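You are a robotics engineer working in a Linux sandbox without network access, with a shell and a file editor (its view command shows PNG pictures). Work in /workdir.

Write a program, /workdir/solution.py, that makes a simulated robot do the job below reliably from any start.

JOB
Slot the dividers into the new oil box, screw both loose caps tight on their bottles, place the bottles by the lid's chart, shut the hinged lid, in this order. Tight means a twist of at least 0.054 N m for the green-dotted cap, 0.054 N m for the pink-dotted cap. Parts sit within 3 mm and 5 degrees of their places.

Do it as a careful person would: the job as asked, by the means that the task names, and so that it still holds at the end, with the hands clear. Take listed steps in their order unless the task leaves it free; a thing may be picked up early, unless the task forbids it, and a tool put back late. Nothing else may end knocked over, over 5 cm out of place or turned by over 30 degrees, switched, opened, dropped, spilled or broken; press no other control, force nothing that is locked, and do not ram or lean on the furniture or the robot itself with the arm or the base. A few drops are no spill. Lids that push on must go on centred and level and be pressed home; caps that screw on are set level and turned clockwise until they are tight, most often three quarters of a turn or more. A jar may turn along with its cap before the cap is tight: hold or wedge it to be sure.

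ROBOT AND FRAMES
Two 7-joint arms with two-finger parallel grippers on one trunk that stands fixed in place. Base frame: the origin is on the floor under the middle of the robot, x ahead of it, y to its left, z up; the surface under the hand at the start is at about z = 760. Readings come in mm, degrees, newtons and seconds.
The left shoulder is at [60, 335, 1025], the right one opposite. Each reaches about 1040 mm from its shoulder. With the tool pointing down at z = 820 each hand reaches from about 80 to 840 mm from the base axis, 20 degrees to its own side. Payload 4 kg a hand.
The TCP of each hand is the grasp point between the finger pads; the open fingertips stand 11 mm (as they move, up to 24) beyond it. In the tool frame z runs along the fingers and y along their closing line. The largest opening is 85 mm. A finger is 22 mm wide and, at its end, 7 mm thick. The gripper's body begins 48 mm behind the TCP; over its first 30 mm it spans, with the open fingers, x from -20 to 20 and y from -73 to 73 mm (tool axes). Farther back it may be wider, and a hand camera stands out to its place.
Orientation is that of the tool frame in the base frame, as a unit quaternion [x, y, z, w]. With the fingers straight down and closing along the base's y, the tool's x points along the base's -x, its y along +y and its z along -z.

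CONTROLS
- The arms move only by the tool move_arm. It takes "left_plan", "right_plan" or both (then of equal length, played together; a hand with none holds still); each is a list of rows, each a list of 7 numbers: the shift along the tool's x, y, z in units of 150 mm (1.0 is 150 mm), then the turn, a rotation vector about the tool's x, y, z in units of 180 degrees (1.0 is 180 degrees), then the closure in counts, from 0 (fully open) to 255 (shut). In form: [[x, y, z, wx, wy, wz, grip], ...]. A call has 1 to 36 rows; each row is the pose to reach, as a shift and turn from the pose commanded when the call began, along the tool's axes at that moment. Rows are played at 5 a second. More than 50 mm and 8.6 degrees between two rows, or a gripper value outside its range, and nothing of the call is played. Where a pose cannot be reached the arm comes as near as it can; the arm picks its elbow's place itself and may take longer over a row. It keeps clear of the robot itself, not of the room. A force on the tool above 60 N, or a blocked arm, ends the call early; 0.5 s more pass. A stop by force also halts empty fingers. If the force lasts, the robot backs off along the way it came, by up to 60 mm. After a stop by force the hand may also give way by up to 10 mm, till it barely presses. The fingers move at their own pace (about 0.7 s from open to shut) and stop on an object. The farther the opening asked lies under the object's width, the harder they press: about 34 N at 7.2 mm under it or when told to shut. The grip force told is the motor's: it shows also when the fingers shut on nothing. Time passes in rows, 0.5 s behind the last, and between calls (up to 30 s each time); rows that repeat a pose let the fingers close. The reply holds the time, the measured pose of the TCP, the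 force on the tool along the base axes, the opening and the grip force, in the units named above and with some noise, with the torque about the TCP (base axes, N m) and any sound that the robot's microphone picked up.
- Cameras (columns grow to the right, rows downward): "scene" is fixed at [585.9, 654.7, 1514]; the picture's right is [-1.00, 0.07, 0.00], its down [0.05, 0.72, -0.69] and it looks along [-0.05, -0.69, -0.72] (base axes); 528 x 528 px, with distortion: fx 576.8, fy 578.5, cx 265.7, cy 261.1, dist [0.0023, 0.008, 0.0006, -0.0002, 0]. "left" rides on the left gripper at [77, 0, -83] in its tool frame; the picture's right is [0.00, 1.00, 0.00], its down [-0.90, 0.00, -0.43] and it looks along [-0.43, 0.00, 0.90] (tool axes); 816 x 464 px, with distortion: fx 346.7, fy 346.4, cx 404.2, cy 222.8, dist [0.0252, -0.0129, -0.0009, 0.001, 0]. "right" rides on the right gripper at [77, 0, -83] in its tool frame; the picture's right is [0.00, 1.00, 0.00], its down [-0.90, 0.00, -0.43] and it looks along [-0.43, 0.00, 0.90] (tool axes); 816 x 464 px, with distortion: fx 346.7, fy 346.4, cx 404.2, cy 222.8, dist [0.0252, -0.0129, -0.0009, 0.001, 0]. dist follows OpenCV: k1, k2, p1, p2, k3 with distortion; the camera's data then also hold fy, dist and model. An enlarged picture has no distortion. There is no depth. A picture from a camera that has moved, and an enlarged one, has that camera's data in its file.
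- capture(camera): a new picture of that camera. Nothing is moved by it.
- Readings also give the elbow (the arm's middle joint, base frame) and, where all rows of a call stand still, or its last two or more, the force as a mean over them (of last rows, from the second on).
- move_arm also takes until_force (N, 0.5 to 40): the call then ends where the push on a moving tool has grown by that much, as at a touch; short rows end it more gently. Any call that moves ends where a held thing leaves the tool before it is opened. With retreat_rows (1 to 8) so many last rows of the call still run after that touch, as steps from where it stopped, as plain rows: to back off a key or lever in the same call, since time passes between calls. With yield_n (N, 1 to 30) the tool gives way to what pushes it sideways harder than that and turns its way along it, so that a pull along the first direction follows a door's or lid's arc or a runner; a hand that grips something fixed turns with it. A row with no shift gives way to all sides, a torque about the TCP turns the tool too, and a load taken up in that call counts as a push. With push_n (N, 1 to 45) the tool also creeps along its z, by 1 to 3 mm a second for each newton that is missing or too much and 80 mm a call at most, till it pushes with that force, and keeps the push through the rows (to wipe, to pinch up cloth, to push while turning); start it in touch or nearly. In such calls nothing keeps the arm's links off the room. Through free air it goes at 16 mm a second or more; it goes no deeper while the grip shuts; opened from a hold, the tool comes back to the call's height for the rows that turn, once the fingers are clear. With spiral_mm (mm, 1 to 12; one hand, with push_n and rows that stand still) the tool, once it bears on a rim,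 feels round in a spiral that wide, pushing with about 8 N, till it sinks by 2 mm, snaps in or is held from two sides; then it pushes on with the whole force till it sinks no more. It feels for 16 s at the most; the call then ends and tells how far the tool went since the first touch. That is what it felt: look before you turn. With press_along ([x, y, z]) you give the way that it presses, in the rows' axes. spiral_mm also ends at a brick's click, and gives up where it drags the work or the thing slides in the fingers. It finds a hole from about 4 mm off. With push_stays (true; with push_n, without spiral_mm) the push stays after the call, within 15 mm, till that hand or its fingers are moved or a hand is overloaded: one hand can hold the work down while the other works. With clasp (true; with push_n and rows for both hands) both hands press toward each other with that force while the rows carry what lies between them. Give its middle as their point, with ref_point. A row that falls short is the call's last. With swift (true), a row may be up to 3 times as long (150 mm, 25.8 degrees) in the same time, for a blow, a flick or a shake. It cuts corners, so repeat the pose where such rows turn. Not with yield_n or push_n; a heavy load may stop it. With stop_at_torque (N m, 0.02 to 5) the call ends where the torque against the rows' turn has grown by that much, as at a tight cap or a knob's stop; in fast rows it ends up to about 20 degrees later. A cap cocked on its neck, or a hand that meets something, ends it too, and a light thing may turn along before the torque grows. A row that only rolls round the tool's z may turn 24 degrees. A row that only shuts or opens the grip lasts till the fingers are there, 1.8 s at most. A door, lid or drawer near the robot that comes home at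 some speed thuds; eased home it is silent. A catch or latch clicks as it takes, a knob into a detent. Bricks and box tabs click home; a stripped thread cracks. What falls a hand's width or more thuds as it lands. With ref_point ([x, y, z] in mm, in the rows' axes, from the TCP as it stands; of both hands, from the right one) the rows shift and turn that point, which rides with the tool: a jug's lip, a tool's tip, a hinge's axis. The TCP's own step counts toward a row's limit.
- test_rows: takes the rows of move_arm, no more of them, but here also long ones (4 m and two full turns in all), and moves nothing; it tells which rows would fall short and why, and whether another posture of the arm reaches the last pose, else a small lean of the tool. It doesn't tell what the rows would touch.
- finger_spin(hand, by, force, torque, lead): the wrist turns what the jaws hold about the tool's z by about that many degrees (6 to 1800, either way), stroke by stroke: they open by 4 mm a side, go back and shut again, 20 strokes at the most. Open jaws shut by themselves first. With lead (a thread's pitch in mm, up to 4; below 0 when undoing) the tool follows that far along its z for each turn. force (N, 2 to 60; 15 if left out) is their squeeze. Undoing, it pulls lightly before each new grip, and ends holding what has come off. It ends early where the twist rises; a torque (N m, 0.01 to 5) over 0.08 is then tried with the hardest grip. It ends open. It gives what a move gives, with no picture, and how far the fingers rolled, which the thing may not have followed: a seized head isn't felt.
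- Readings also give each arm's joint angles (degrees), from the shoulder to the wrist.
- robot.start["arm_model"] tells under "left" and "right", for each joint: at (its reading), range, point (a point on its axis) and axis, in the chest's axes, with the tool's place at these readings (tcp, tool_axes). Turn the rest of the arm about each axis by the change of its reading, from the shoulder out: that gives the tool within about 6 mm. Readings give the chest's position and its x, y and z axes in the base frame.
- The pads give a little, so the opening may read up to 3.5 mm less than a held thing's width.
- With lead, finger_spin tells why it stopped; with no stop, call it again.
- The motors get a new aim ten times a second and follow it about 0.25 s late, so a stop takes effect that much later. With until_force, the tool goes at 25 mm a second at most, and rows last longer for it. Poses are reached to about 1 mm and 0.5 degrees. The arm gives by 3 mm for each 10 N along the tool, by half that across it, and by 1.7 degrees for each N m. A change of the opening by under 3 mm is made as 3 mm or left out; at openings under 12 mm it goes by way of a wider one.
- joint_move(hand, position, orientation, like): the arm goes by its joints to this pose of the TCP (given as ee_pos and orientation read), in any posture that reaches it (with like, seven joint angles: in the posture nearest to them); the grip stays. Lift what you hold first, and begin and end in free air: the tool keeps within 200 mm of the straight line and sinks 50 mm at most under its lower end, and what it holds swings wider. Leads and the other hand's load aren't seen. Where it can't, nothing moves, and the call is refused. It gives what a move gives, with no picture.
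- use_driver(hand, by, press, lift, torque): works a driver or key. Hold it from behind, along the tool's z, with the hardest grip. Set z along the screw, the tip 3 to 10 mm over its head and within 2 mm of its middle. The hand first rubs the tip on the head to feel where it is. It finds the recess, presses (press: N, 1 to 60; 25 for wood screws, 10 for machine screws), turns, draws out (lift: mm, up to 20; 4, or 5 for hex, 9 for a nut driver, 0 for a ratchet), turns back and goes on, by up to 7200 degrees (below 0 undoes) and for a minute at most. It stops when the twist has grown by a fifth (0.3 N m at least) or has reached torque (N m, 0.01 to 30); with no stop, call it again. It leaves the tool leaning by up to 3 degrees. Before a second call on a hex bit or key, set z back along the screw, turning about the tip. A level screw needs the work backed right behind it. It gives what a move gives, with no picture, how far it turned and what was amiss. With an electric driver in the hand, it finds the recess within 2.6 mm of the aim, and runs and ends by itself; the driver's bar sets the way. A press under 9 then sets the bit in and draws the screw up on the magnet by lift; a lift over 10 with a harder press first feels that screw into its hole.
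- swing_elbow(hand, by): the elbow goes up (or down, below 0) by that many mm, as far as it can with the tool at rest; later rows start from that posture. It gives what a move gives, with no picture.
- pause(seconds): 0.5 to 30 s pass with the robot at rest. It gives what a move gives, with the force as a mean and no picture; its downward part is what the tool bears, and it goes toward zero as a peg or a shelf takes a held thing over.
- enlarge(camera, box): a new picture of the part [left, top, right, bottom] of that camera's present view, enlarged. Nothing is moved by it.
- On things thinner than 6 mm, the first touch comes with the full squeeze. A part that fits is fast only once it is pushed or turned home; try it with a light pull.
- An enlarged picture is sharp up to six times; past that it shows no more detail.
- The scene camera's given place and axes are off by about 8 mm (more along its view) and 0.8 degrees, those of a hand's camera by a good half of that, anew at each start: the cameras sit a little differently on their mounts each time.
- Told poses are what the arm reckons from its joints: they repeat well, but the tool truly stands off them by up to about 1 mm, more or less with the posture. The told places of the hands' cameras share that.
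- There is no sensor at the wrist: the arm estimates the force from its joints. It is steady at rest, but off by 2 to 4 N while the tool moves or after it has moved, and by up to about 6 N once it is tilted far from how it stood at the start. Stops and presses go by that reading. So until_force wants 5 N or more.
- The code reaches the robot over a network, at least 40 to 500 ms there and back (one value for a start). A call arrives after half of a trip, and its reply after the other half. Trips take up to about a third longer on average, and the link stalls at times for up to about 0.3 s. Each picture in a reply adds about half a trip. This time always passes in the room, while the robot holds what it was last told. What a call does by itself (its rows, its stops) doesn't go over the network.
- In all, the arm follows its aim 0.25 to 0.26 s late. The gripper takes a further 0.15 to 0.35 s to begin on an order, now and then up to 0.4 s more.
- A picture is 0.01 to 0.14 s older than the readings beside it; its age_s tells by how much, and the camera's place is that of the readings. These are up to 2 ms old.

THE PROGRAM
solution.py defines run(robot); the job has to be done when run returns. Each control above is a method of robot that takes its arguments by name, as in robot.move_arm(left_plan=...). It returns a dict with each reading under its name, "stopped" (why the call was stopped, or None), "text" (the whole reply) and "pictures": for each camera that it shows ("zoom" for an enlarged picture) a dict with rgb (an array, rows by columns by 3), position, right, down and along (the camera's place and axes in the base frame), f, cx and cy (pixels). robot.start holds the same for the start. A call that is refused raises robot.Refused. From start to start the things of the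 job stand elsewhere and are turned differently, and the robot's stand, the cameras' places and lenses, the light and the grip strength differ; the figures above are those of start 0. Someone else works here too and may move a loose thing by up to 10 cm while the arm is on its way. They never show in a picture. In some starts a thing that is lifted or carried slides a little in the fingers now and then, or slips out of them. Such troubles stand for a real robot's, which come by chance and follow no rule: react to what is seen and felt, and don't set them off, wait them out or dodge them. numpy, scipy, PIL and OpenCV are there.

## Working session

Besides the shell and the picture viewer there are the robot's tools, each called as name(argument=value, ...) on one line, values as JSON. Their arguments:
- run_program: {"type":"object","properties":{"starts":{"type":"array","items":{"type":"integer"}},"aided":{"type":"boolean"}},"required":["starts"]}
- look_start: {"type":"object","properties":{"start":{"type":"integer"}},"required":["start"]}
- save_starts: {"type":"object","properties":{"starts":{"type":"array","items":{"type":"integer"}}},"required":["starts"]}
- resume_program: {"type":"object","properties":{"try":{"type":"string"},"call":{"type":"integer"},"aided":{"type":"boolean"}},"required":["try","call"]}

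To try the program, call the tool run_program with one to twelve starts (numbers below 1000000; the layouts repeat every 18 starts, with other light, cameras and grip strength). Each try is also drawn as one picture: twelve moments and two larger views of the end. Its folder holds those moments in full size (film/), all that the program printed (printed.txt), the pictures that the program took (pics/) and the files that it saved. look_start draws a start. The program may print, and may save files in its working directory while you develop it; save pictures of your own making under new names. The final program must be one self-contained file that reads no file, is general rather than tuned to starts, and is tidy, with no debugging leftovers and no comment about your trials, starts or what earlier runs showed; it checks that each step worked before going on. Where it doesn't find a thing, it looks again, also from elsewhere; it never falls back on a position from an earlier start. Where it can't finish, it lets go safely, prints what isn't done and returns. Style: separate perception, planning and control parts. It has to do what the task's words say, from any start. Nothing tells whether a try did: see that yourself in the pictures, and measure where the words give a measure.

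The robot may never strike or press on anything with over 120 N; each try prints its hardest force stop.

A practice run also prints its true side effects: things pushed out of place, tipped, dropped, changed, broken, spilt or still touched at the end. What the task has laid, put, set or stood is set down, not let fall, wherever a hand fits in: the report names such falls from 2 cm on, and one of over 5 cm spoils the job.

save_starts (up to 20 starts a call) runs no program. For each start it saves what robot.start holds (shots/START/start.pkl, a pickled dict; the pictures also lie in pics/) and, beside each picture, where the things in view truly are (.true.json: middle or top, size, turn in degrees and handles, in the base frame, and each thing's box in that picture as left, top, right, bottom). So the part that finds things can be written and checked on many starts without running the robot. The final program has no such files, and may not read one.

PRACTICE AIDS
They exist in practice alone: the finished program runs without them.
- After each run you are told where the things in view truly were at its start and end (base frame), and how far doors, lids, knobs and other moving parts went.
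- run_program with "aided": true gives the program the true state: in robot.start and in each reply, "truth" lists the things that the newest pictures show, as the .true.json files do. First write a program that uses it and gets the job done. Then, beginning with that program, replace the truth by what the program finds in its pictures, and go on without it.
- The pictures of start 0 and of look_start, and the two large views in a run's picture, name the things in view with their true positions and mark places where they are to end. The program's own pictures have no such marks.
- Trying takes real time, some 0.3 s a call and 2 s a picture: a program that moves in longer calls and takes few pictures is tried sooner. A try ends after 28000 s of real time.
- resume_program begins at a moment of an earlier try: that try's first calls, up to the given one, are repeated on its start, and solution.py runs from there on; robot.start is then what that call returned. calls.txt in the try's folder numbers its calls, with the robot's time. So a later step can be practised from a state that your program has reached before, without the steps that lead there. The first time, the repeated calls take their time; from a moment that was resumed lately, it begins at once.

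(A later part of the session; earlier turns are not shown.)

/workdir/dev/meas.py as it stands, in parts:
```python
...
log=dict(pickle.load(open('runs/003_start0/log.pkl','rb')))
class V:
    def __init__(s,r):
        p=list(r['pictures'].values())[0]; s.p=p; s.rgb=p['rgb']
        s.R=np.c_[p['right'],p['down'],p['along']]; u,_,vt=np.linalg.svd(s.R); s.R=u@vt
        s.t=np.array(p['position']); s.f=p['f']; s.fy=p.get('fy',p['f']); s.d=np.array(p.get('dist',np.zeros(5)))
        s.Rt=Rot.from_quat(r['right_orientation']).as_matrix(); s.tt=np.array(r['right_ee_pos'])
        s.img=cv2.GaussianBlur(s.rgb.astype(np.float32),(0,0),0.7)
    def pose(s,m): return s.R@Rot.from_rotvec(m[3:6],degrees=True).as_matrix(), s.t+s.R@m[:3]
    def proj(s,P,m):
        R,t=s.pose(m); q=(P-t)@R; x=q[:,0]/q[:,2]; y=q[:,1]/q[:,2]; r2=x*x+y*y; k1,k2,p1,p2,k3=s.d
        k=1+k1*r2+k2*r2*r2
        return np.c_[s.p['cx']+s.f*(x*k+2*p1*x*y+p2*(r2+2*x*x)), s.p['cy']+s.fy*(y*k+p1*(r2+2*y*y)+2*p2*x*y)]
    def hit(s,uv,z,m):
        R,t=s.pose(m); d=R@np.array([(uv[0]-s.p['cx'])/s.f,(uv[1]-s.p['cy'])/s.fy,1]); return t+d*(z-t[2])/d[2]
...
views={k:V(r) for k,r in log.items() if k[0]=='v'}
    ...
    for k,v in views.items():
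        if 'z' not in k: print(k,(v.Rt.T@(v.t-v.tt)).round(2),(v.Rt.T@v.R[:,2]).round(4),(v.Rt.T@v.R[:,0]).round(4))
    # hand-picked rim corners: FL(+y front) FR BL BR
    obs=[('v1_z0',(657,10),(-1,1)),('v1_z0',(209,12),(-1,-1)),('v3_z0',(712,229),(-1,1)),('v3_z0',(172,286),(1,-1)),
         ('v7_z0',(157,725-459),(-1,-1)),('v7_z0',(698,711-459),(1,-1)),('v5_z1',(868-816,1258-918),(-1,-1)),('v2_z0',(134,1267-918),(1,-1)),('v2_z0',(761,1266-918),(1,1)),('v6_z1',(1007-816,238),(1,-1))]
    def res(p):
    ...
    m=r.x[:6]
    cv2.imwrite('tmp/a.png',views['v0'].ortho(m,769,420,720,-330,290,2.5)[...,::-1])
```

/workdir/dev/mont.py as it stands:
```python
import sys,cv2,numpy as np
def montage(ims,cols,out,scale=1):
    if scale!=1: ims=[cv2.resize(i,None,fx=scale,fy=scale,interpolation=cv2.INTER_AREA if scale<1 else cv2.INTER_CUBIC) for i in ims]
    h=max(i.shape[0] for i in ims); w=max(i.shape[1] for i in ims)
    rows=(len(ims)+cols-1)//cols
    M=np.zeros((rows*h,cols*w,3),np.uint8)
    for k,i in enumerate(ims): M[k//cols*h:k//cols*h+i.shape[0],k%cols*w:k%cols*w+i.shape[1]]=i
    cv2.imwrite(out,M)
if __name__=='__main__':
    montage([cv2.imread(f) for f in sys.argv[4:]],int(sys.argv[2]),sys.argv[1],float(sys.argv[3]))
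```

View /workdir/tmp/a.png

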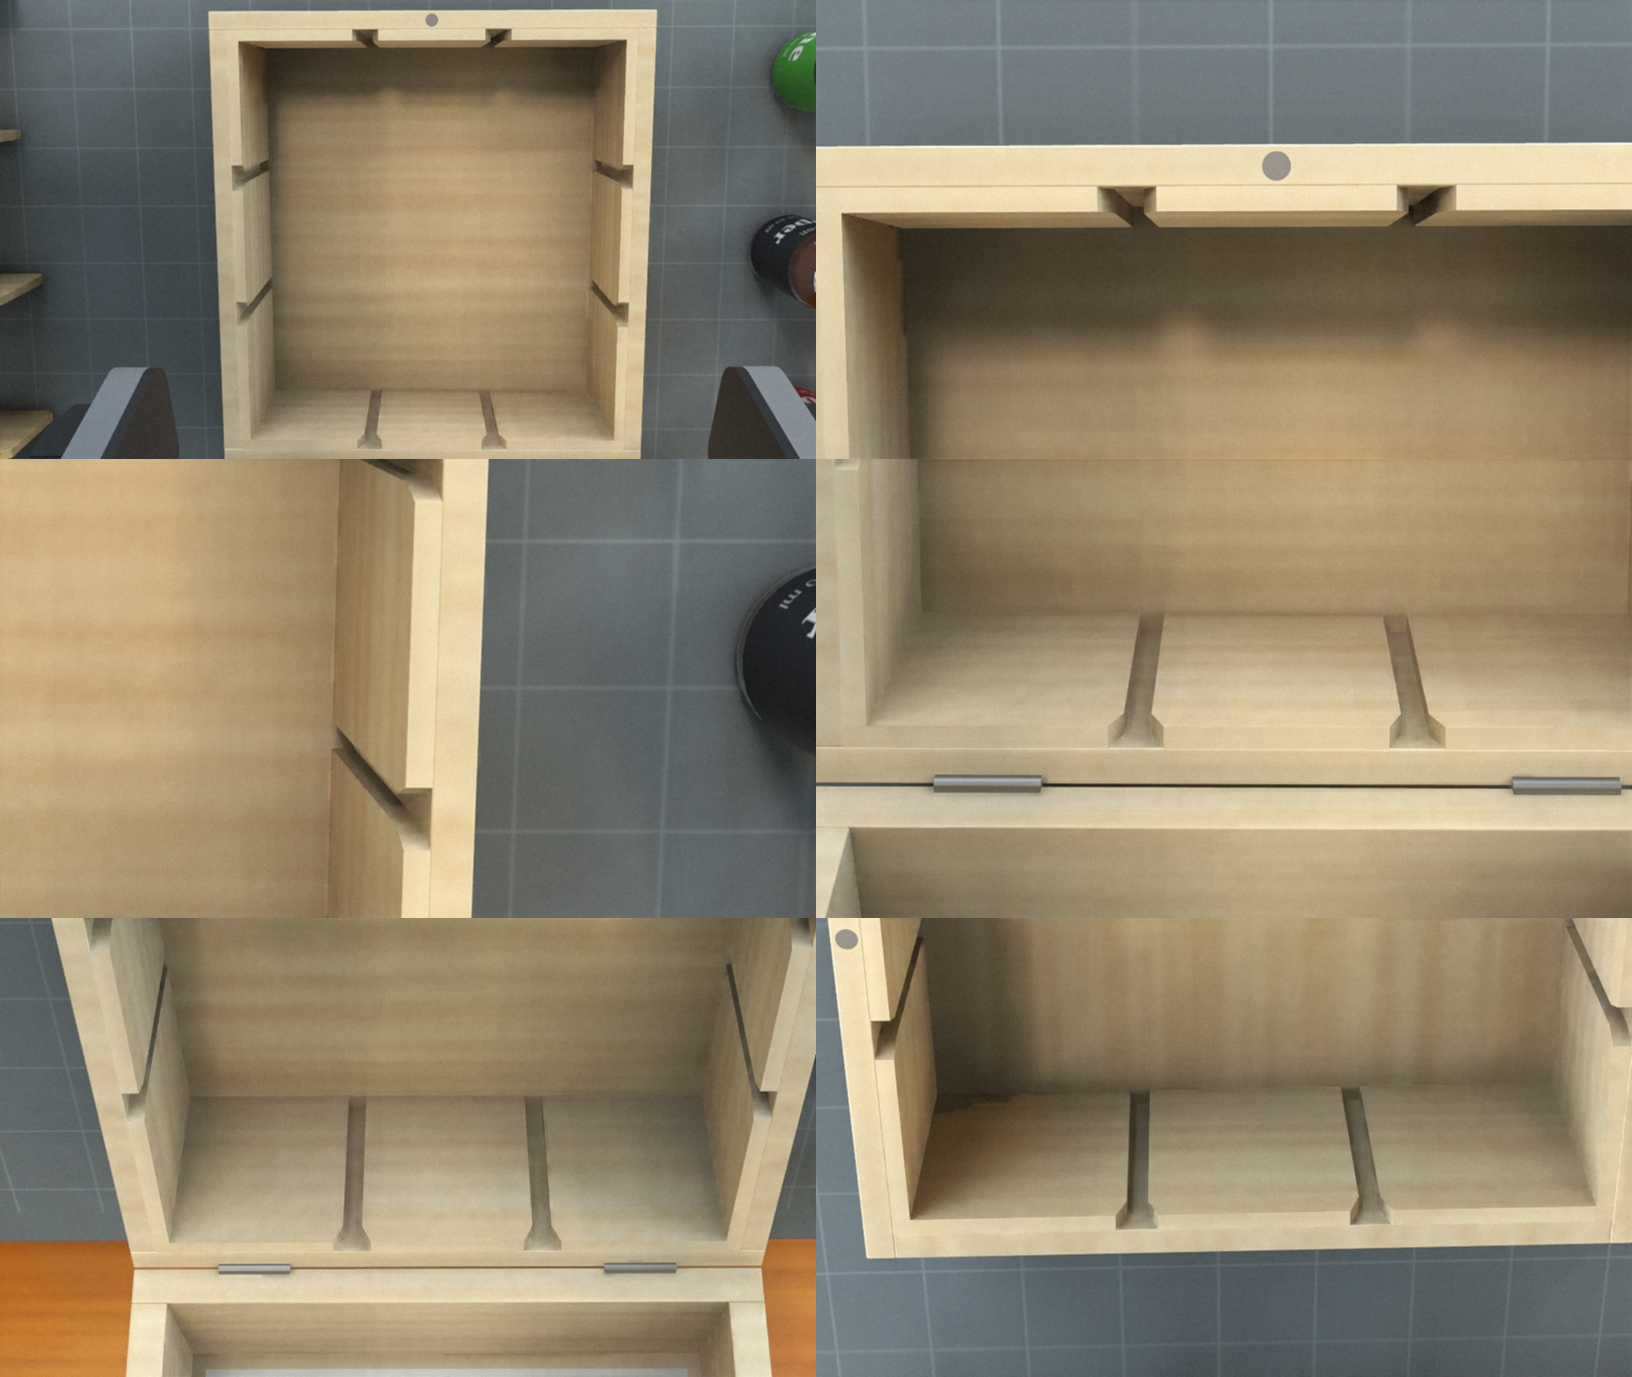

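```bash
cd /workdir; python3 - <<'EOF'
import re
s=open('dev/meas.py').read()
s=s.replace("        s.Rt=Rot.from_quat(r['right_orientation']).as_matrix(); s.tt=np.array(r['right_ee_pos'])\n","")
s=s.replace("        if 'z' not in k: print(k,(v.Rt.T@(v.t-v.tt)).round(2),(v.Rt.T@v.R[:,2]).round(4),(v.Rt.T@v.R[:,0]).round(4))","        if 'z' not in k: print(k,v.t,list(log[k].keys()))")
open('dev/meas.py','w').write(s)
EOF
python3 dev/meas.py && python3 - <<'EOF'
import pickle,numpy as np
from scipy.spatial.transform import Rotation as Rot
for s in range(18):
    r=pickle.load(open(f'/workdir/shots/{s}/start.pkl','rb'))
    o=[]
    for h in ('left','right'):
        R=Rot.from_quat(r[h+'_orientation']).as_matrix(); p=r['pictures'][h]
        o+=[(R.T@(p['position']-r[h+'_ee_pos'])).round(1),(R.T@p['along']).round(3),p['f'],p['rgb'].shape[:2]]
    print(s,*o,r['left_ee_pos'],r['right_ee_pos'],r['chest position'],r['pictures']['scene']['position'])
EOF
```

```text
v0 [ 471.   -20.5 1035. ] ['stopped', 'text', 'taken', 'pictures']
v1 [ 550.5  -19.5 1030.1] ['stopped', 'text', 'taken', 'pictures']
v2 [418.4 -20.  999.2] ['stopped', 'text', 'taken', 'pictures']
v3 [ 489.6  -98.2 1051.8] ['stopped', 'text', 'taken', 'pictures']
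v4 [ 496.4   65.  1051.8] ['stopped', 'text', 'taken', 'pictures']
v5 [ 581.7  100.3 1054.6] ['stopped', 'text', 'taken', 'pictures']
v6 [ 582.5  159.1 1015.1] ['stopped', 'text', 'taken', 'pictures']
v7 [ 639.2   10.3 1115.5] ['stopped', 'text', 'taken', 'pictures']
v8 [ 576.  -123.7  979.9] ['stopped', 'text', 'taken', 'pictures']
v9 [ 400.  -226.4  892.6] ['stopped', 'text', 'taken', 'pictures']
[-5.4100e+00 -3.4960e+01  4.7710e+01 -1.4540e+01  1.3000e+00 -5.4000e-01
  5.8718e+02 -1.6680e+01  8.5809e+02  4.5750e+01  3.9350e+01] [ 50.    7.  -18.9  -2.5 -15.3  26.2   9.5  17.3 199.9 135.6 -64.4 -73.4
 -40.8 -64.3  22.2   7.7 -48.5  10.5 -35.6  -4.8  -1.4  -8.7  11.9 -29.1
   2.6  -1.1]
0 [ 77.5   1.5 -84.2] [-0.429  0.002  0.903] 346.7 (464, 816) [ 77.2  -0.2 -83.4] [-0.429  0.001  0.903] 346.7 (464, 816) [413.9, 200.3, 1160.1] [430.1, -163.4, 1095.8] [-0.1, 0.0, 1024.8] [ 585.9  654.7 1514. ]
1 [ 75.6   0.8 -84. ] [-0.431 -0.     0.902] 346.7 (464, 816) [ 76.9   0.5 -83.1] [-0.431 -0.001  0.902] 346.7 (464, 816) [452.5, 83.1, 1069.6] [467.8, -276.5, 1067.3] [0.0, -0.0, 1024.9] [ 197.5  668.5 1401.4]
2 [ 78.6  -0.2 -84.1] [-0.43   0.001  0.903] 346.7 (464, 816) [ 76.8  -0.1 -83.1] [-0.428 -0.001  0.904] 346.7 (464, 816) [354.4, 128.6, 1150.8] [418.0, -190.7, 1155.8] [-0.1, -0.0, 1025.0] [ 943.8  -55.3 1573.4]
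3 [ 78.1  -1.3 -84.3] [-0.43   0.001  0.903] 346.7 (464, 816) [ 76.4  -0.4 -83. ] [-0.43   0.002  0.903] 346.7 (464, 816) [418.9, 189.6, 1129.8] [353.2, -129.2, 1160.3] [-0.0, 0.1, 1024.8] [ 538.1 -564.5 1556.4]
4 [ 75.8  -0.8 -84.1] [-0.431 -0.002  0.902] 346.7 (464, 816) [ 77.1   0.1 -83.1] [-0.431 -0.001  0.903] 346.7 (464, 816) [391.8, 240.5, 1111.4] [356.8, -120.4, 1160.6] [-0.1, 0.2, 1024.7] [ 488.9 -459.6 1581.5]
5 [ 76.1  -1.2 -83.9] [-0.43  -0.002  0.903] 346.7 (464, 816) [ 76.5  -0.1 -83.1] [-0.43  -0.001  0.903] 346.7 (464, 816) [406.8, 213.0, 1099.7] [439.9, -132.6, 1133.2] [0.1, 0.1, 1024.8] [ 359.1 -874.2 1665.5]
6 [ 76.8  -1.1 -83.7] [-0.431 -0.     0.902] 346.7 (464, 816) [ 76.6  -0.1 -83. ] [-0.43   0.001  0.903] 346.7 (464, 816) [426.0, 173.8, 1148.0] [365.4, -89.3, 1174.0] [0.2, -0.0, 1024.8] [ 254.   773.  1429.4]
7 [ 75.5  -0.1 -84. ] [-0.431 -0.001  0.902] 346.7 (464, 816) [ 77.    0.3 -83.1] [-0.43  -0.002  0.903] 346.7 (464, 816) [440.7, 318.0, 1125.0] [445.6, -114.6, 1106.9] [0.0, 0.0, 1024.8] [ 643.9  712.3 1566.6]
8 [ 78.2   0.5 -83.9] [-0.43  -0.002  0.903] 346.7 (464, 816) [ 76.8  -0.2 -83.4] [-0.429 -0.     0.903] 346.7 (464, 816) [404.2, 219.7, 1092.8] [346.8, -146.0, 1170.8] [0.0, 0.1, 1024.8] [ 414.3 -508.1 1557.2]
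9 [ 77.1  -1.3 -83.8] [-0.43  -0.001  0.903] 346.7 (464, 816) [ 76.6   0.  -83.1] [-0.43  -0.001  0.903] 346.7 (464, 816) [357.6, 288.3, 1150.4] [376.0, -18.2, 1114.6] [0.1, -0.0, 1024.8] [ 430.7  997.8 1808.7]
10 [ 77.8   0.7 -83.9] [-0.431 -0.001  0.902] 346.7 (464, 816) [ 77.3  -0.4 -83.2] [-0.431 -0.     0.902] 346.7 (464, 816) [420.8, 186.5, 1139.2] [349.8, -138.2, 1176.6] [-0.1, -0.1, 1024.9] [ 476.5 -740.9 1873. ]
11 [ 78.    0.  -83.8] [-0.43   0.     0.903] 346.7 (464, 816) [ 77.3  -0.  -83. ] [-0.429 -0.001  0.903] 346.7 (464, 816) [410.3, 207.3, 1141.3] [404.4, -219.4, 1127.7] [-0.1, 0.0, 1024.9] [ 603.3 -480.2 1614.5]
12 [ 76.    0.8 -83.9] [-0.43   0.001  0.903] 346.7 (464, 816) [ 76.8   0.4 -83.3] [-0.429  0.001  0.903] 346.7 (464, 816) [410.4, 207.4, 1112.2] [430.0, -163.0, 1069.5] [-0.2, 0.1, 1024.7] [ 520.2 -561.8 1558.1]
13 [ 76.   -0.5 -84. ] [-0.432  0.001  0.902] 346.7 (464, 816) [ 76.6   0.2 -83.1] [-0.431 -0.     0.902] 346.7 (464, 816) [440.3, 132.4, 1088.7] [410.7, -204.9, 1092.3] [-0.0, -0.0, 1024.9] [ 464.6  688.2 1876.4]
14 [ 75.3  -0.1 -83.9] [-0.429  0.002  0.903] 346.7 (464, 816) [ 77.    0.1 -83. ] [-0.43   0.001  0.903] 346.7 (464, 816) [410.3, 208.3, 1103.1] [342.5, -155.2, 1176.8] [0.1, 0.1, 1024.7] [ 483.9 -610.9 1441.1]
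15 [ 78.    0.7 -83.8] [-0.431 -0.001  0.902] 346.7 (464, 816) [ 77.1  -0.  -83.4] [-0.43  -0.001  0.903] 346.7 (464, 816) [425.2, 174.5, 1082.8] [412.4, -204.7, 1123.8] [0.0, 0.1, 1024.8] [ 296.6  992.3 1621.5]
16 [ 75.4   0.  -83.7] [-0.431  0.001  0.902] 346.7 (464, 816) [ 76.8   0.2 -83. ] [-0.43  -0.     0.903] 346.7 (464, 816) [420.5, 186.8, 1079.1] [413.2, -201.3, 1149.5] [0.1, -0.0, 1024.7] [ 114.   691.9 1397.4]
17 [ 76.6  -1.8 -84.1] [-0.43   0.     0.903] 346.7 (464, 816) [ 76.8   0.1 -83.2] [-0.43   0.     0.903] 346.7 (464, 816) [426.7, 171.6, 1104.7] [346.4, -147.0, 1174.2] [-0.1, -0.1, 1024.9] [ 321.5 -480.7 1596.7]
```

View /workdir/tmp/a.png

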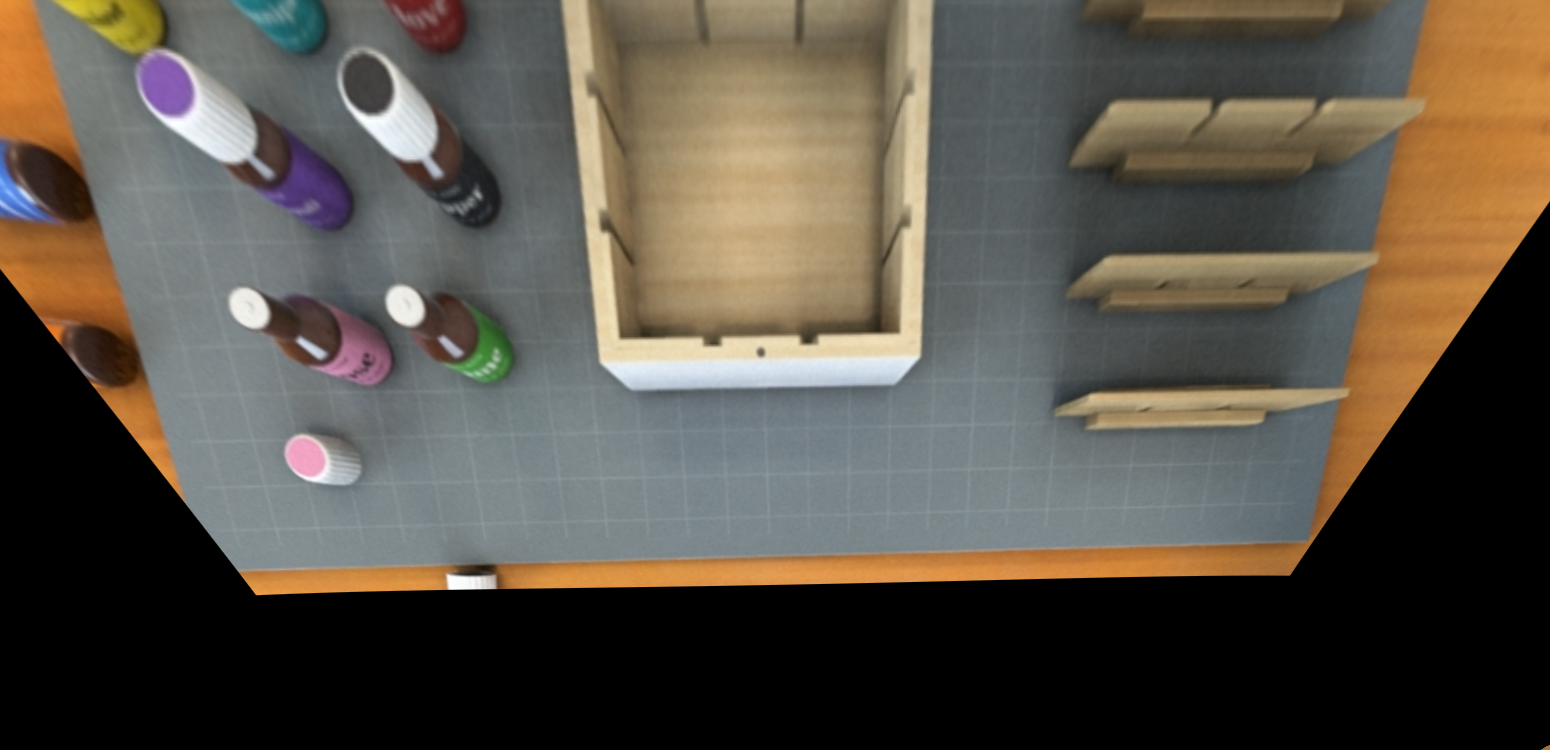

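```bash
cd /workdir; sed -i "s/('v7_z0',(157,725-459),(-1,-1))/('v7_z0',(157,725-459),(-1,1))/; s/420,720,-330,290,2.5/420,720,-330,300,2.5/" dev/meas.py; python3 dev/meas.py | tail -4
```

```text
v9 [ 400.  -226.4  892.6] ['stopped', 'text', 'taken', 'pictures']
[-3.8900e+00 -5.2000e+00 -7.2000e-01  2.0000e-02 -5.6000e-01  2.5000e-01
  5.8984e+02 -1.9990e+01  8.1352e+02  6.5450e+01  6.0880e+01] [ 0.6 -0.3 -0.3 -0.2 -0.3  1.1 -1.7 -1.7  0.   1.  -0.8  0.6  0.1 -0.3
  1.1  0.9 -0.3 -0.7  0.8 -0.3 -1.  -1.3 -0.2  0.  -1.1  0.5]
```

View /workdir/tmp/a.png

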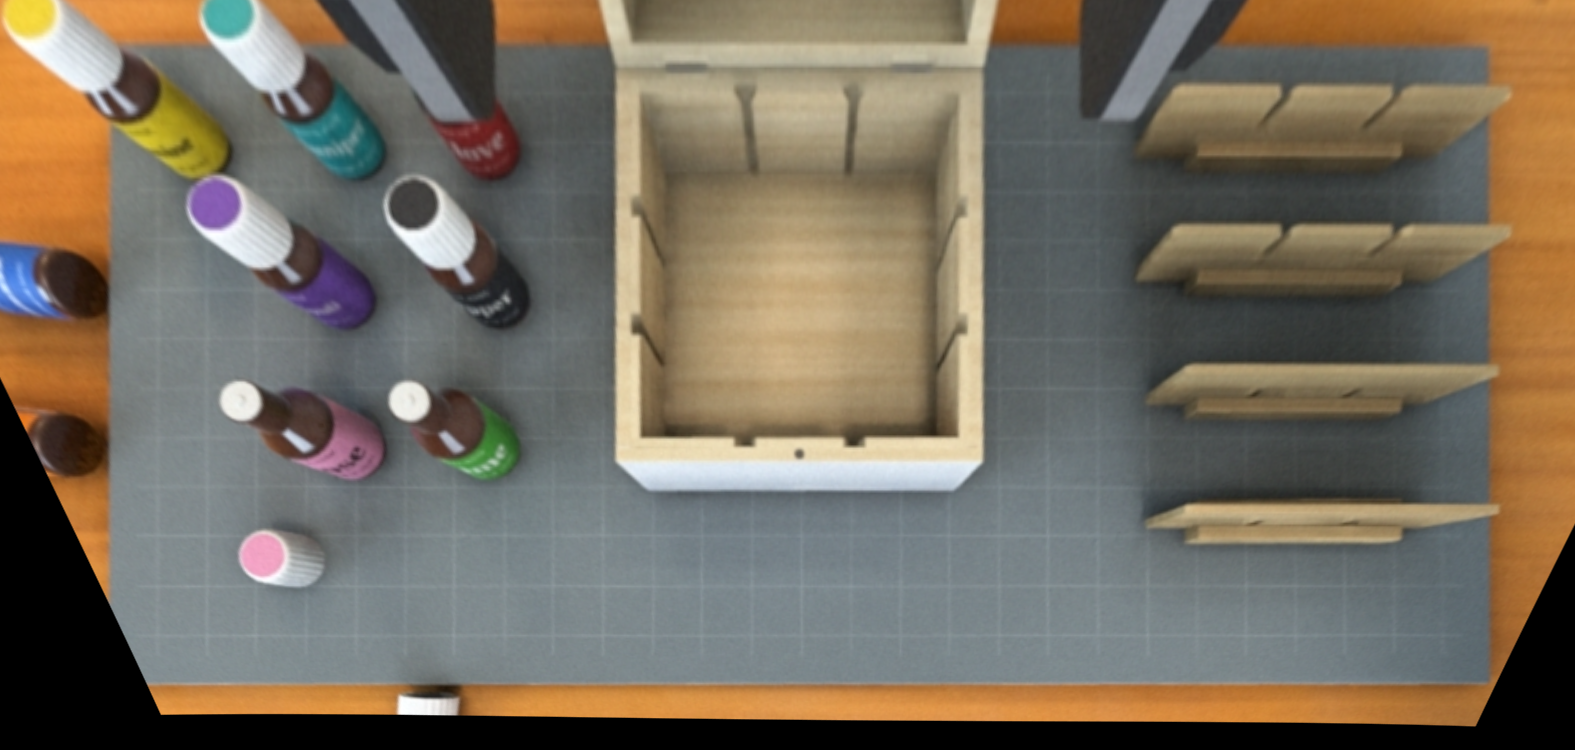

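```bash
cd /workdir; cat > dev/meas2.py <<'EOF'
import sys; sys.path.insert(0,'dev')
from meas import *
from mont import montage
m=np.array([-3.89,-5.2,-.72,.02,-.56,.25])
def H(k,uv,z): print(k,uv,(views[k].hit(uv,z,m)-[590,-20,0]).round(2))
def ray(k,uv):
    v=views[k]; R,t=v.pose(m); d=R@np.array([(uv[0]-v.p['cx'])/v.f,(uv[1]-v.p['cy'])/v.fy,1]); return t,d/np.linalg.norm(d)
def HX(k,uv,ax,val):
    t,d=ray(k,uv); print(k,uv,(t+d*(val-t[ax])/d[ax]-[590,-20,0]).round(2))
print('front rim')
for uv in [(1098,187),(1156,186),(1098,212),(1397,185),(1454,185),(843,214),(1276,165),(1276,143)]: H('v1_z1',(uv[0]-816,uv[1]),813.3)
print('side rim')
for uv in [(405,788),(432,788),(402,848),(428,851),(477,788)]: H('v1_z2',(uv[0],uv[1]-459),813.3)
print('side2')
for uv in [(1117,1213),(1159,1212),(1116,1229),(1155,1227),(1351,1224),(1389,1223),(911,1219),(1594,1204)]: H('v5_z1',(uv[0]-816,uv[1]-918),813.3)
print('floor, grooves on -y wall')
for uv in [(1131,1092),(1149,1092),(1342,1088),(1361,1088),(1128,1203),(1148,1203)]: HX('v5_z1',(uv[0]-816,uv[1]-918),1,-20-52.5)
for uv in [(349,1097),(366,1097),(526,1097),(543,1097),(189,1097),(702,1096)]: HX('v2_z0',(uv[0],uv[1]-918),0,590+57)
print('lid side plane y=+61')
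for uv in [(1541,347),(1506,317),(1631,238),(1631,320),(1160,0)]: HX('v6_z1',(uv[0]-816,uv[1]),1,41)
HX('v6_z1',(1007-816,238),1,-81)
# plane picture of the lid in lid coordinates
a=np.radians(108); u=np.array([-np.cos(a),0,np.sin(a)]); n=np.array([np.sin(a),0,np.cos(a)]); piv=np.array([656.5,-20,813.3])
def lidpic(k,h):
    S,Y=np.meshgrid(np.arange(145,-5,-1/4),np.arange(75,-75,-1/4),indexing='ij')
    P=piv+S.reshape(-1,1)*u+Y.reshape(-1,1)*[0,1,0]+h*n
    uv=views[k].proj(P,m).astype(np.float32).reshape(*S.shape,2)
    return cv2.remap(views[k].rgb,uv,None,cv2.INTER_LINEAR)[...,::-1]
montage([lidpic('v2',0),lidpic('v6',0),lidpic('v3',0),lidpic('v2',38),lidpic('v6_z1',38),lidpic('v2_z1',38)],3,'tmp/a.png')
EOF
python3 dev/meas2.py
```

```text
front rim
v1_z1 (282, 187) [-60.71 -21.84 813.3 ]
v1_z1 (340, 186) [-60.8  -14.79 813.3 ]
v1_z1 (282, 212) [-57.72 -21.88 813.3 ]
v1_z1 (581, 185) [-60.79  14.44 813.3 ]
v1_z1 (638, 185) [-60.76  21.34 813.3 ]
v1_z1 (27, 214) [-57.61 -52.99 813.3 ]
v1_z1 (460, 165) [-6.323e+01 -2.300e-01  8.133e+02]
v1_z1 (460, 143) [-6.584e+01 -2.300e-01  8.133e+02]
side rim
v1_z2 (405, 329) [ 15.87  52.84 813.3 ]
v1_z2 (432, 329) [ 15.87  55.84 813.3 ]
v1_z2 (402, 389) [ 22.78  52.72 813.3 ]
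v1_z2 (428, 392) [ 23.13  55.63 813.3 ]
v1_z2 (477, 329) [ 15.87  60.85 813.3 ]
side2
v5_z1 (301, 295) [-23.42 -52.85 813.3 ]
v5_z1 (343, 294) [-16.39 -52.82 813.3 ]
v5_z1 (300, 311) [-23.69 -56.14 813.3 ]
v5_z1 (339, 309) [-17.12 -55.89 813.3 ]
v5_z1 (535, 306) [ 15.92 -56.1  813.3 ]
v5_z1 (573, 305) [ 22.34 -56.05 813.3 ]
v5_z1 (95, 301) [-57.83 -53.22 813.3 ]
v5_z1 (778, 286) [ 56.83 -52.99 813.3 ]
floor, grooves on -y wall
v5_z1 (315, 174) [-21.71 -52.5  776.81]
v5_z1 (333, 174) [-18.36 -52.5  776.92]
v5_z1 (526, 170) [ 17.64 -52.5  776.8 ]
v5_z1 (545, 170) [ 21.18 -52.5  776.92]
v5_z1 (312, 285) [-21.62 -52.5  811.06]
v5_z1 (332, 285) [-18.25 -52.5  811.18]
v2_z0 (349, 179) [ 57.   -19.97 775.79]
v2_z0 (366, 179) [ 57.   -16.44 775.82]
v2_z0 (526, 179) [ 57.    16.7  776.05]
v2_z0 (543, 179) [ 57.    20.21 776.07]
v2_z0 (189, 179) [ 57.   -53.21 775.56]
v2_z0 (702, 178) [ 57.    53.08 776.01]
lid side plane y=+61
v6_z1 (725, 347) [106.08  61.   937.71]
v6_z1 (690, 317) [104.17  61.   932.1 ]
v6_z1 (815, 238) [136.4   61.   917.09]
v6_z1 (815, 320) [123.79  61.   933.45]
v6_z1 (344, 0) [ 79.01  61.   841.65]
v6_z1 (191, 238) [ 65.02 -61.   813.52]
```

View /workdir/tmp/a.png

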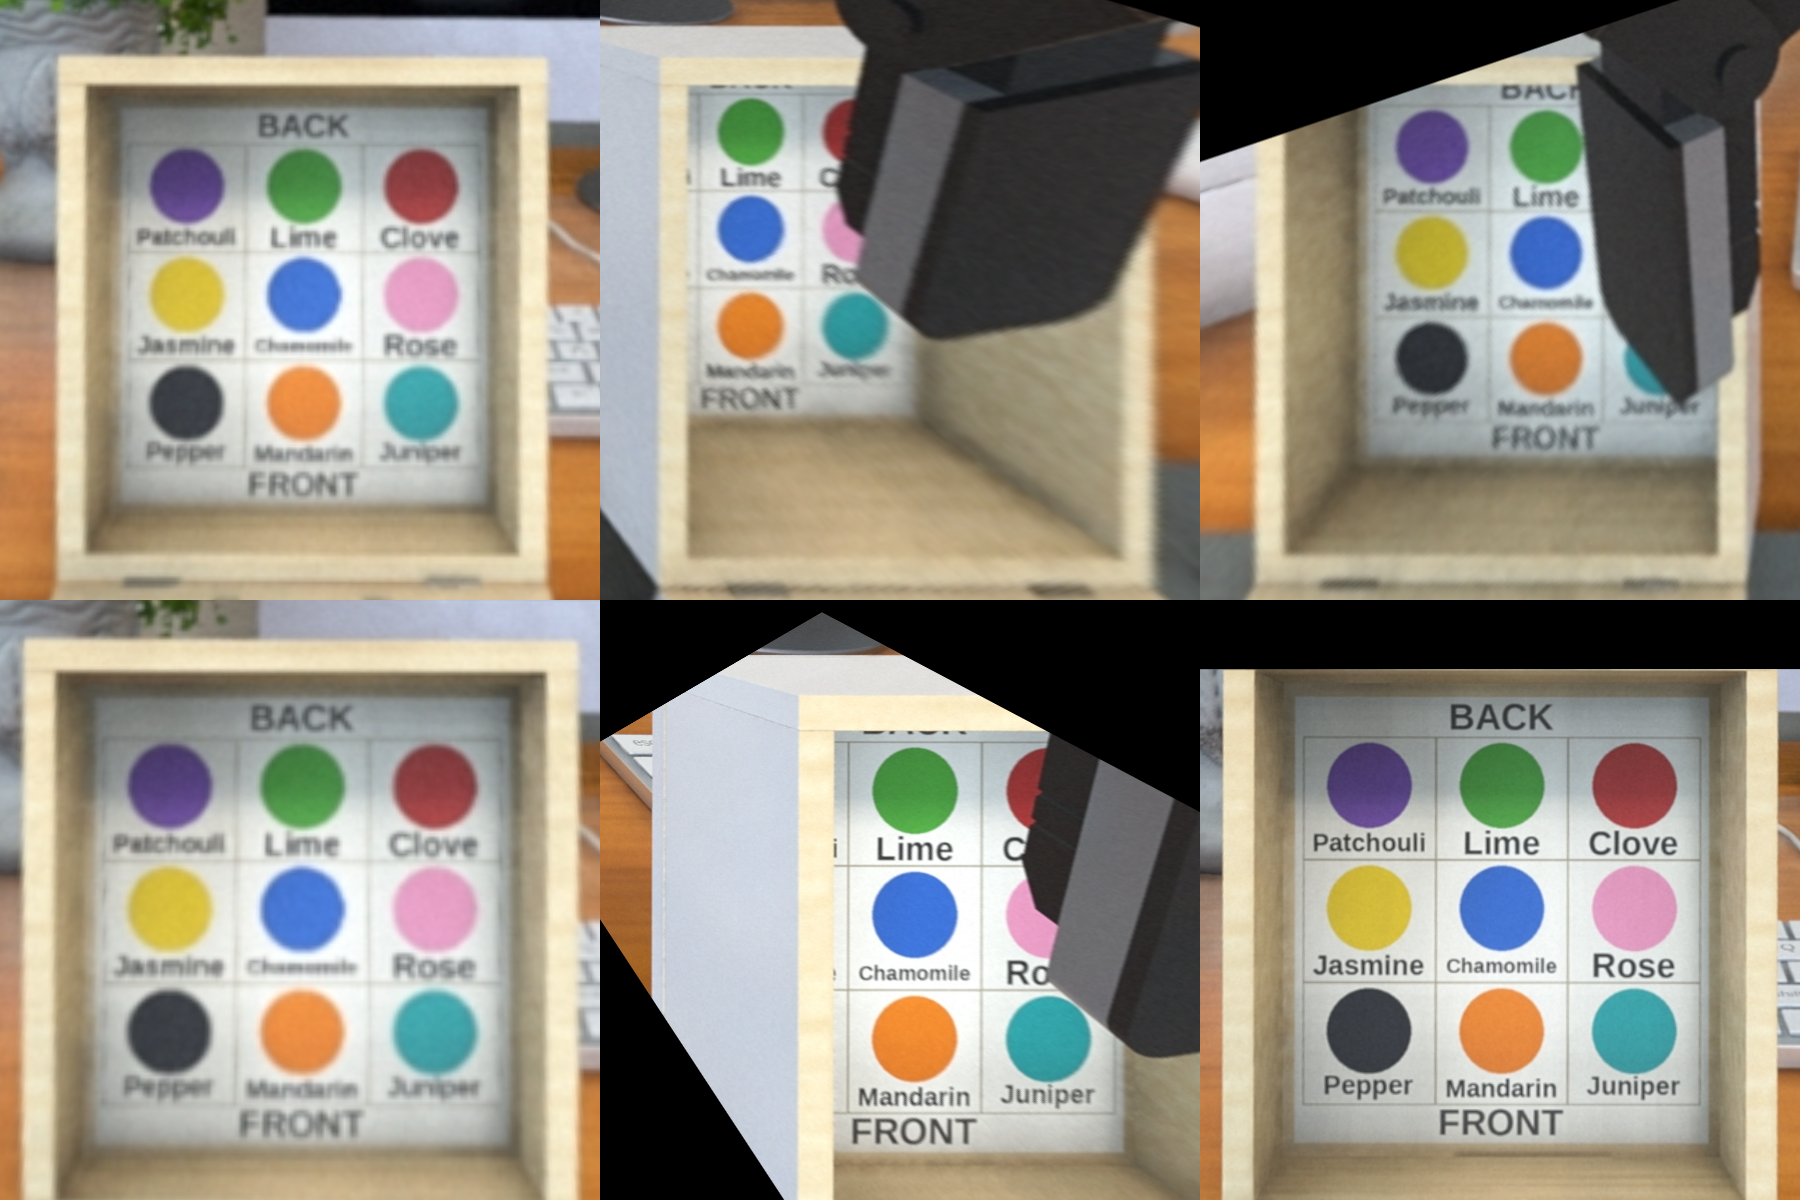

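```bash
cd /workdir; cat > dev/base1.py <<'EOF'
import numpy as np, pickle
from scipy.spatial.transform import Rotation as Rot
def Rz(d): return Rot.from_euler('z',d,degrees=True).as_matrix()
def Ry(d): return Rot.from_euler('y',d,degrees=True).as_matrix()
def Rx(d): return Rot.from_euler('x',d,degrees=True).as_matrix()
def att(side,lean): return Rz(side)@Ry(-lean)@np.diag([1.,-1,-1])
def wrap(a): return (a+180)%360-180
def counts(w): return float(np.clip(255*(1-w/85),0,255))
class Arm:
    def __init__(s,robot,h,side=None,g=0):
        s.robot,s.h=robot,h; s.g=g; s.side=side if side is not None else (-180 if h=='left' else 180); s.sync(robot.start)
    def sync(s,r):
        s.r=r; s.p=np.array(r[s.h+'_ee_pos'],float); s.R=Rot.from_quat(r[s.h+'_orientation']).as_matrix()
        y=s.R[:,1]; s.side+=wrap(np.degrees(np.arctan2(y[0],-y[1]))-s.side)
        z=Rz(-s.side)@s.R[:,2]; s.lean=np.degrees(np.arctan2(z[0],-z[2]))
    def show(s,tag,r):
        s.sync(r); h=s.h
        extra=[l for l in r['text'].split('\n') if not l.startswith(('left','right','time_s','chest'))]
        print(h[0],tag,'->',r[h+'_ee_pos'],'%.1f %.1f'%(s.side,s.lean),'F',r[h+'_force'],'T',r[h+'_wrist_torque'],'w',r[h+'_gripper_width'],r[h+'_finger_force'],'J',np.round(r[h+'_joint angles']).astype(int).tolist(),'t',r['time_s'],r['stopped'] or '',extra or '')
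        return r
    def go(s,p,side=None,lean=None,w=None,step=35,hold=0,**kw):
        p=np.array(p,float); side=s.side if side is None else side; lean=s.lean if lean is None else lean
        if w is not None: s.g=counts(w)
        err=Rot.from_matrix(att(s.side,s.lean).T@s.R).as_rotvec()
        n=int(max(1,np.ceil(np.linalg.norm(p-s.p)/step),np.ceil(np.hypot(side-s.side,lean-s.lean)/8)))
        rows=[]
        for k in range(1,n+1):
            u=k/n; R=att(s.side+u*(side-s.side),s.lean+u*(lean-s.lean))@Rot.from_rotvec((1-u)*err).as_matrix()
            rows.append([*(s.R.T@(p-s.p)*u/150),*(Rot.from_matrix(s.R.T@R).as_rotvec(degrees=True)/180),s.g])
        rows+=[rows[-1]]*hold
        return s.show('go %s'%p.round(1),s.robot.move_arm(**{s.h+'_plan':[[float(x) for x in q] for q in rows]},**kw))
    def rows(s,rows,**kw):
        return s.show('rows %s'%kw,s.robot.move_arm(**{s.h+'_plan':[[float(x) for x in (*np.array(q[:3])/150,*np.array(q[3:6])/180,s.g)] for q in rows]},**kw))
    def fine(s,p,side,lean,n=2,**kw):
        s.go(p,side,lean,**kw)
        for k in range(n):
            if np.linalg.norm(s.p-p)<0.3: break
            s.go(p,side,lean)
    def grip(s,w):
        s.g=counts(w); return s.show('grip %s'%w,s.robot.move_arm(**{s.h+'_plan':[[0,0,0,0,0,0,s.g]]}))
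def truth(r,*keys):
    for t in r.get('truth',[]):
        if any(k in t['name'] for k in keys): print('   TRUE',t['name'],t['centre'],t.get('yaw'),t.get('tilt'),t.get('foot_top_z'),t.get('now',''),{k:v for k,v in t.items() if k not in ('name','centre','yaw','tilt','foot_top_z','box','size','now','handles','moves','axis','pivot','shut_open')} or '')
def zoom_at(robot,cam,pic,P,half):
    d=np.array(P,float)-pic['position']
    u=pic['cx']+pic['f']*d@pic['right']/(d@pic['along']); v=pic['cy']+pic['f']*d@pic['down']/(d@pic['along'])
    h,w=pic['rgb'].shape[:2]; hv=half*h/w
    return robot.enlarge(camera=cam,box=[int(u-half),int(v-hv),int(u+half),int(v+hv)])
EOF
cat dev/base1.py > solution.py; cat >> solution.py <<'EOF'
def run(robot):
    L,R=Arm(robot,'left'),Arm(robot,'right')
    sc=robot.start['pictures']['scene']
    L.go([330,400,1100],-140,0)
    for k,(x,tx,ty,side) in enumerate([(660,590,-20+18.3,180),(610,590,-20-18.3,180),(560,590+19.7,-20,90),(510,590-19.7,-20,90)]):
        R.go([x,-215,880],90,0,w=24)
        R.fine([x,-215,801-12+24],90,0)
        truth(R.grip(0),'divider')
        truth(R.go([x,-215,880],90,0,step=20),'divider')
        R.go([tx,ty,880],side,0)
        if k in(0,2): truth(robot.capture(camera='right'),'divider')
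        R.fine([tx,ty,813+3+20+24],side,0)
        r=R.go([tx,ty,776+20+24-3],side,0,step=4,until_force=8)
        R.go(R.p,hold=2)
        R.grip(12)
        R.go([tx,ty,880],side,0,step=20)
        truth(robot.capture(camera='right'),'divider')
    R.go([400,-250,1000],150,0)
    L.go([495,183,900],-90,0,w=36)
    L.fine([495,183,769+3+24],-90,0)
    L.grip(0)
    L.go([495,183,880],-90,0,step=20)
    truth(robot.capture(camera='left'),'pink','rose')
    L.fine([540,159,825+3+21],-90,0)
    truth(robot.capture(camera='left'),'pink','rose')
    L.go([540,159,825-18+21],-90,0,step=2,until_force=6)
    L.go(L.p,hold=2)
    truth(zoom_at(robot,'scene',sc,[540,159,815],45),'pink','rose')
    for k in range(4):
        r=L.show('spin',robot.finger_spin(hand='left',by=180,force=15,torque=0.07,lead=2))
        truth(zoom_at(robot,'scene',sc,[540,159,815],45),'pink','rose')
EOF
```

```text
(no output)
```

run_program(starts=[0], aided=true)

```text
start 0: the program ran to its end; ended at 188 s after 86 calls; force stops 0; side effects: none; picture: runs/004_start0/film.png
truly, at the start (base frame, mm): long divider middle [660.0, -215.0, 785.0], turned -90.0 degrees; short divider middle [560.0, -215.0, 785.0], turned -90.0 degrees; long divider middle [610.0, -215.0, 785.0], turned -90.0 degrees; short divider middle [510.0, -215.0, 785.0], turned -90.0 degrees; patchouli oil bottle middle [600.0, 163.0, 799.0], turned -115.0 degrees; lime oil bottle middle [540.0, 105.0, 797.0], turned -78.0 degrees; clove oil bottle middle [660.0, 105.0, 799.0], turned -91.0 degrees; jasmine oil bottle middle [660.0, 221.0, 799.0], turned -104.0 degrees; chamomile oil bottle middle [608.0, 297.0, 773.0], turned -6.0 degrees; rose oil bottle middle [540.0, 159.0, 797.0],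 turned -80.0 degrees; pepper oil bottle middle [600.0, 101.0, 799.0], turned -93.0 degrees; mandarin oil bottle middle [544.0, 299.0, 772.0], turned 173.0 degrees; juniper oil bottle middle [660.0, 159.0, 799.0], turned -69.0 degrees; green-dotted cap middle [432.0, 130.0, 770.0], turned -97.0 degrees; pink-dotted cap middle [495.0, 183.0, 778.0], turned -113.0 degrees; hinged lid middle [703.0, -20.0, 868.0], turned to 108.0 degrees (shut 0.0, open 108.0)
truly, at the end (base frame, mm): long divider middle [589.0, -2.0, 790.0], turned 0.0 degrees; short divider middle [609.0, -21.0, 790.0], turned -90.0 degrees; long divider middle [589.0, -39.0, 790.0], turned 0.0 degrees; short divider middle [570.0, -20.0, 790.0], turned -90.0 degrees; patchouli oil bottle middle [600.0, 163.0, 799.0], turned -115.0 degrees; lime oil bottle middle [540.0, 105.0, 797.0], turned -78.0 degrees; clove oil bottle middle [660.0, 105.0, 799.0], turned -91.0 degrees; jasmine oil bottle middle [660.0, 221.0, 799.0], turned -104.0 degrees; chamomile oil bottle middle [608.0, 297.0, 773.0], turned -6.0 degrees; rose oil bottle middle [538.0, 161.0, 797.0], turned 15.0 degrees; pepper oil bottle middle [600.0, 101.0, 799.0], turned -93.0 degrees; mandarin oil bottle middle [544.0, 299.0, 772.0], turned 173.0 degrees; juniper oil bottle middle [660.0, 159.0, 799.0], turned -69.0 degrees; green-dotted cap middle [432.0, 130.0, 770.0], turned -97.0 degrees; pink-dotted cap middle [538.0, 161.0, 823.0], turned -119.0 degrees; hinged lid middle [702.0, -21.0, 868.0], turned to 108.0 degrees (shut 0.0, open 108.0)
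truly, parts that move: hinged lid turns from 0 (shut) to 108 (open) degrees: 108 at the start, 108 to 108 on the way, 108 at the end
7  
l go [540. 159. 849.] -> [540.5, 158.1, 852.1] -90.2 -0.1 F [-1.7, -1.1, 6.9] T [0.16, -0.08, -0.05] w 20.5 34.1 J [15, 39, -8, 89, 7, 52, 65] t 106.7  
l go [540. 159. 849.] -> [540.7, 159.4, 851.4] -90.2 0.1 F [-1.5, -1.3, 12.2] T [0.22, -0.02, 0.06] w 20.5 34.4 J [14, 39, -8, 89, 6, 52, 66] t 107.6  
   TRUE rose oil bottle [542.0, 158.0, 798.0] -80.0 4 [768.0, 827.0]  
   TRUE pink-dotted cap [541.0, 160.0, 833.0] -114.0 3 [824.0, 842.0]  
l go [540. 159. 828.] -> [538.7, 160.5, 841.6] -90.2 -0.1 F [-1.1, -1.5, -0.7] T [0.11, -0.13, 0.05] w 20.0 34.1 J [14, 40, -8, 90, 7, 52, 66] t 109.4 stopped in row 4 (left hand): the force on the tool changed by as much as was asked; the commanded pose now lies on the row's line, as far along as the tool got ["stopped in row 4 (left hand): the force on the tool changed by as much as was asked; the commanded pose now lies on the row's line, as far along as the tool got"]
l go [538.7 160.5 841.6] -> [537.3, 161.0, 841.4] -90.1 -0.1 F [-1.2, -0.7, -1.9] T [0.0, -0.05, 0.1] w 20.0 33.6 J [14, 40, -8, 90, 7, 51, 65] t 110.7  
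   TRUE rose oil bottle [538.0, 161.0, 797.0] -83.0 2 [769.0, 826.0]  
   TRUE pink-dotted cap [538.0, 162.0, 824.0] -118.0 3 [815.0, 833.0]  
l spin -> [537.3, 161.5, 840.9] -89.9 -0.3 F [0.2, -1.5, -2.5] T [0.17, -0.03, 0.0] w 30.8 0.0 J [11, 40, -14, 90, 12, 51, 61] t 129.9  ['fingers rolled: 180.0', 'strokes: 3']
   TRUE rose oil bottle [537.0, 162.0, 797.0] 121.0 0 [769.0, 825.0]  
   TRUE pink-dotted cap [537.0, 162.0, 824.0] 62.0 0 [815.0, 832.0]  
l spin -> [537.9, 161.8, 840.7] -89.8 -0.1 F [-0.6, -1.9, -2.6] T [0.28, -0.11, 0.14] w 30.8 0.1 J [10, 40, -16, 91, 13, 51, 60] t 149.3  ['fingers rolled: 180.0', 'strokes: 3']
   TRUE rose oil bottle [539.0, 161.0, 797.0] -23.0 0 [769.0, 825.0]  
   TRUE pink-dotted cap [539.0, 161.0, 823.0] -119.0 0 [815.0, 832.0]  
l spin -> [537.4, 162.2, 840.7] -89.9 0.1 F [-0.4, -1.3, -1.5] T [0.13, -0.1, -0.01] w 30.8 0.0 J [8, 40, -18, 91, 15, 51, 59] t 168.4  ['fingers rolled: 180.0', 'strokes: 3']
   TRUE rose oil bottle [538.0, 162.0, 797.0] -171.0 0 [769.0, 825.0]  
   TRUE pink-dotted cap [538.0, 162.0, 823.0] 61.0 0 [814.0, 832.0]  
l spin -> [537.5, 161.4, 840.2] -90.0 0.1 F [-0.8, 0.4, -1.7] T [-0.07, -0.09, 0.04] w 30.8 0.2 J [8, 40, -19, 91, 16, 50, 58] t 187.6  ['fingers rolled: 180.0', 'strokes: 3']
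   TRUE rose oil bottle [538.0, 161.0, 797.0] 15.0 0 [769.0, 825.0]  
   TRUE pink-dotted cap [538.0, 161.0, 823.0] -119.0 0 [814.0, 832.0]
```

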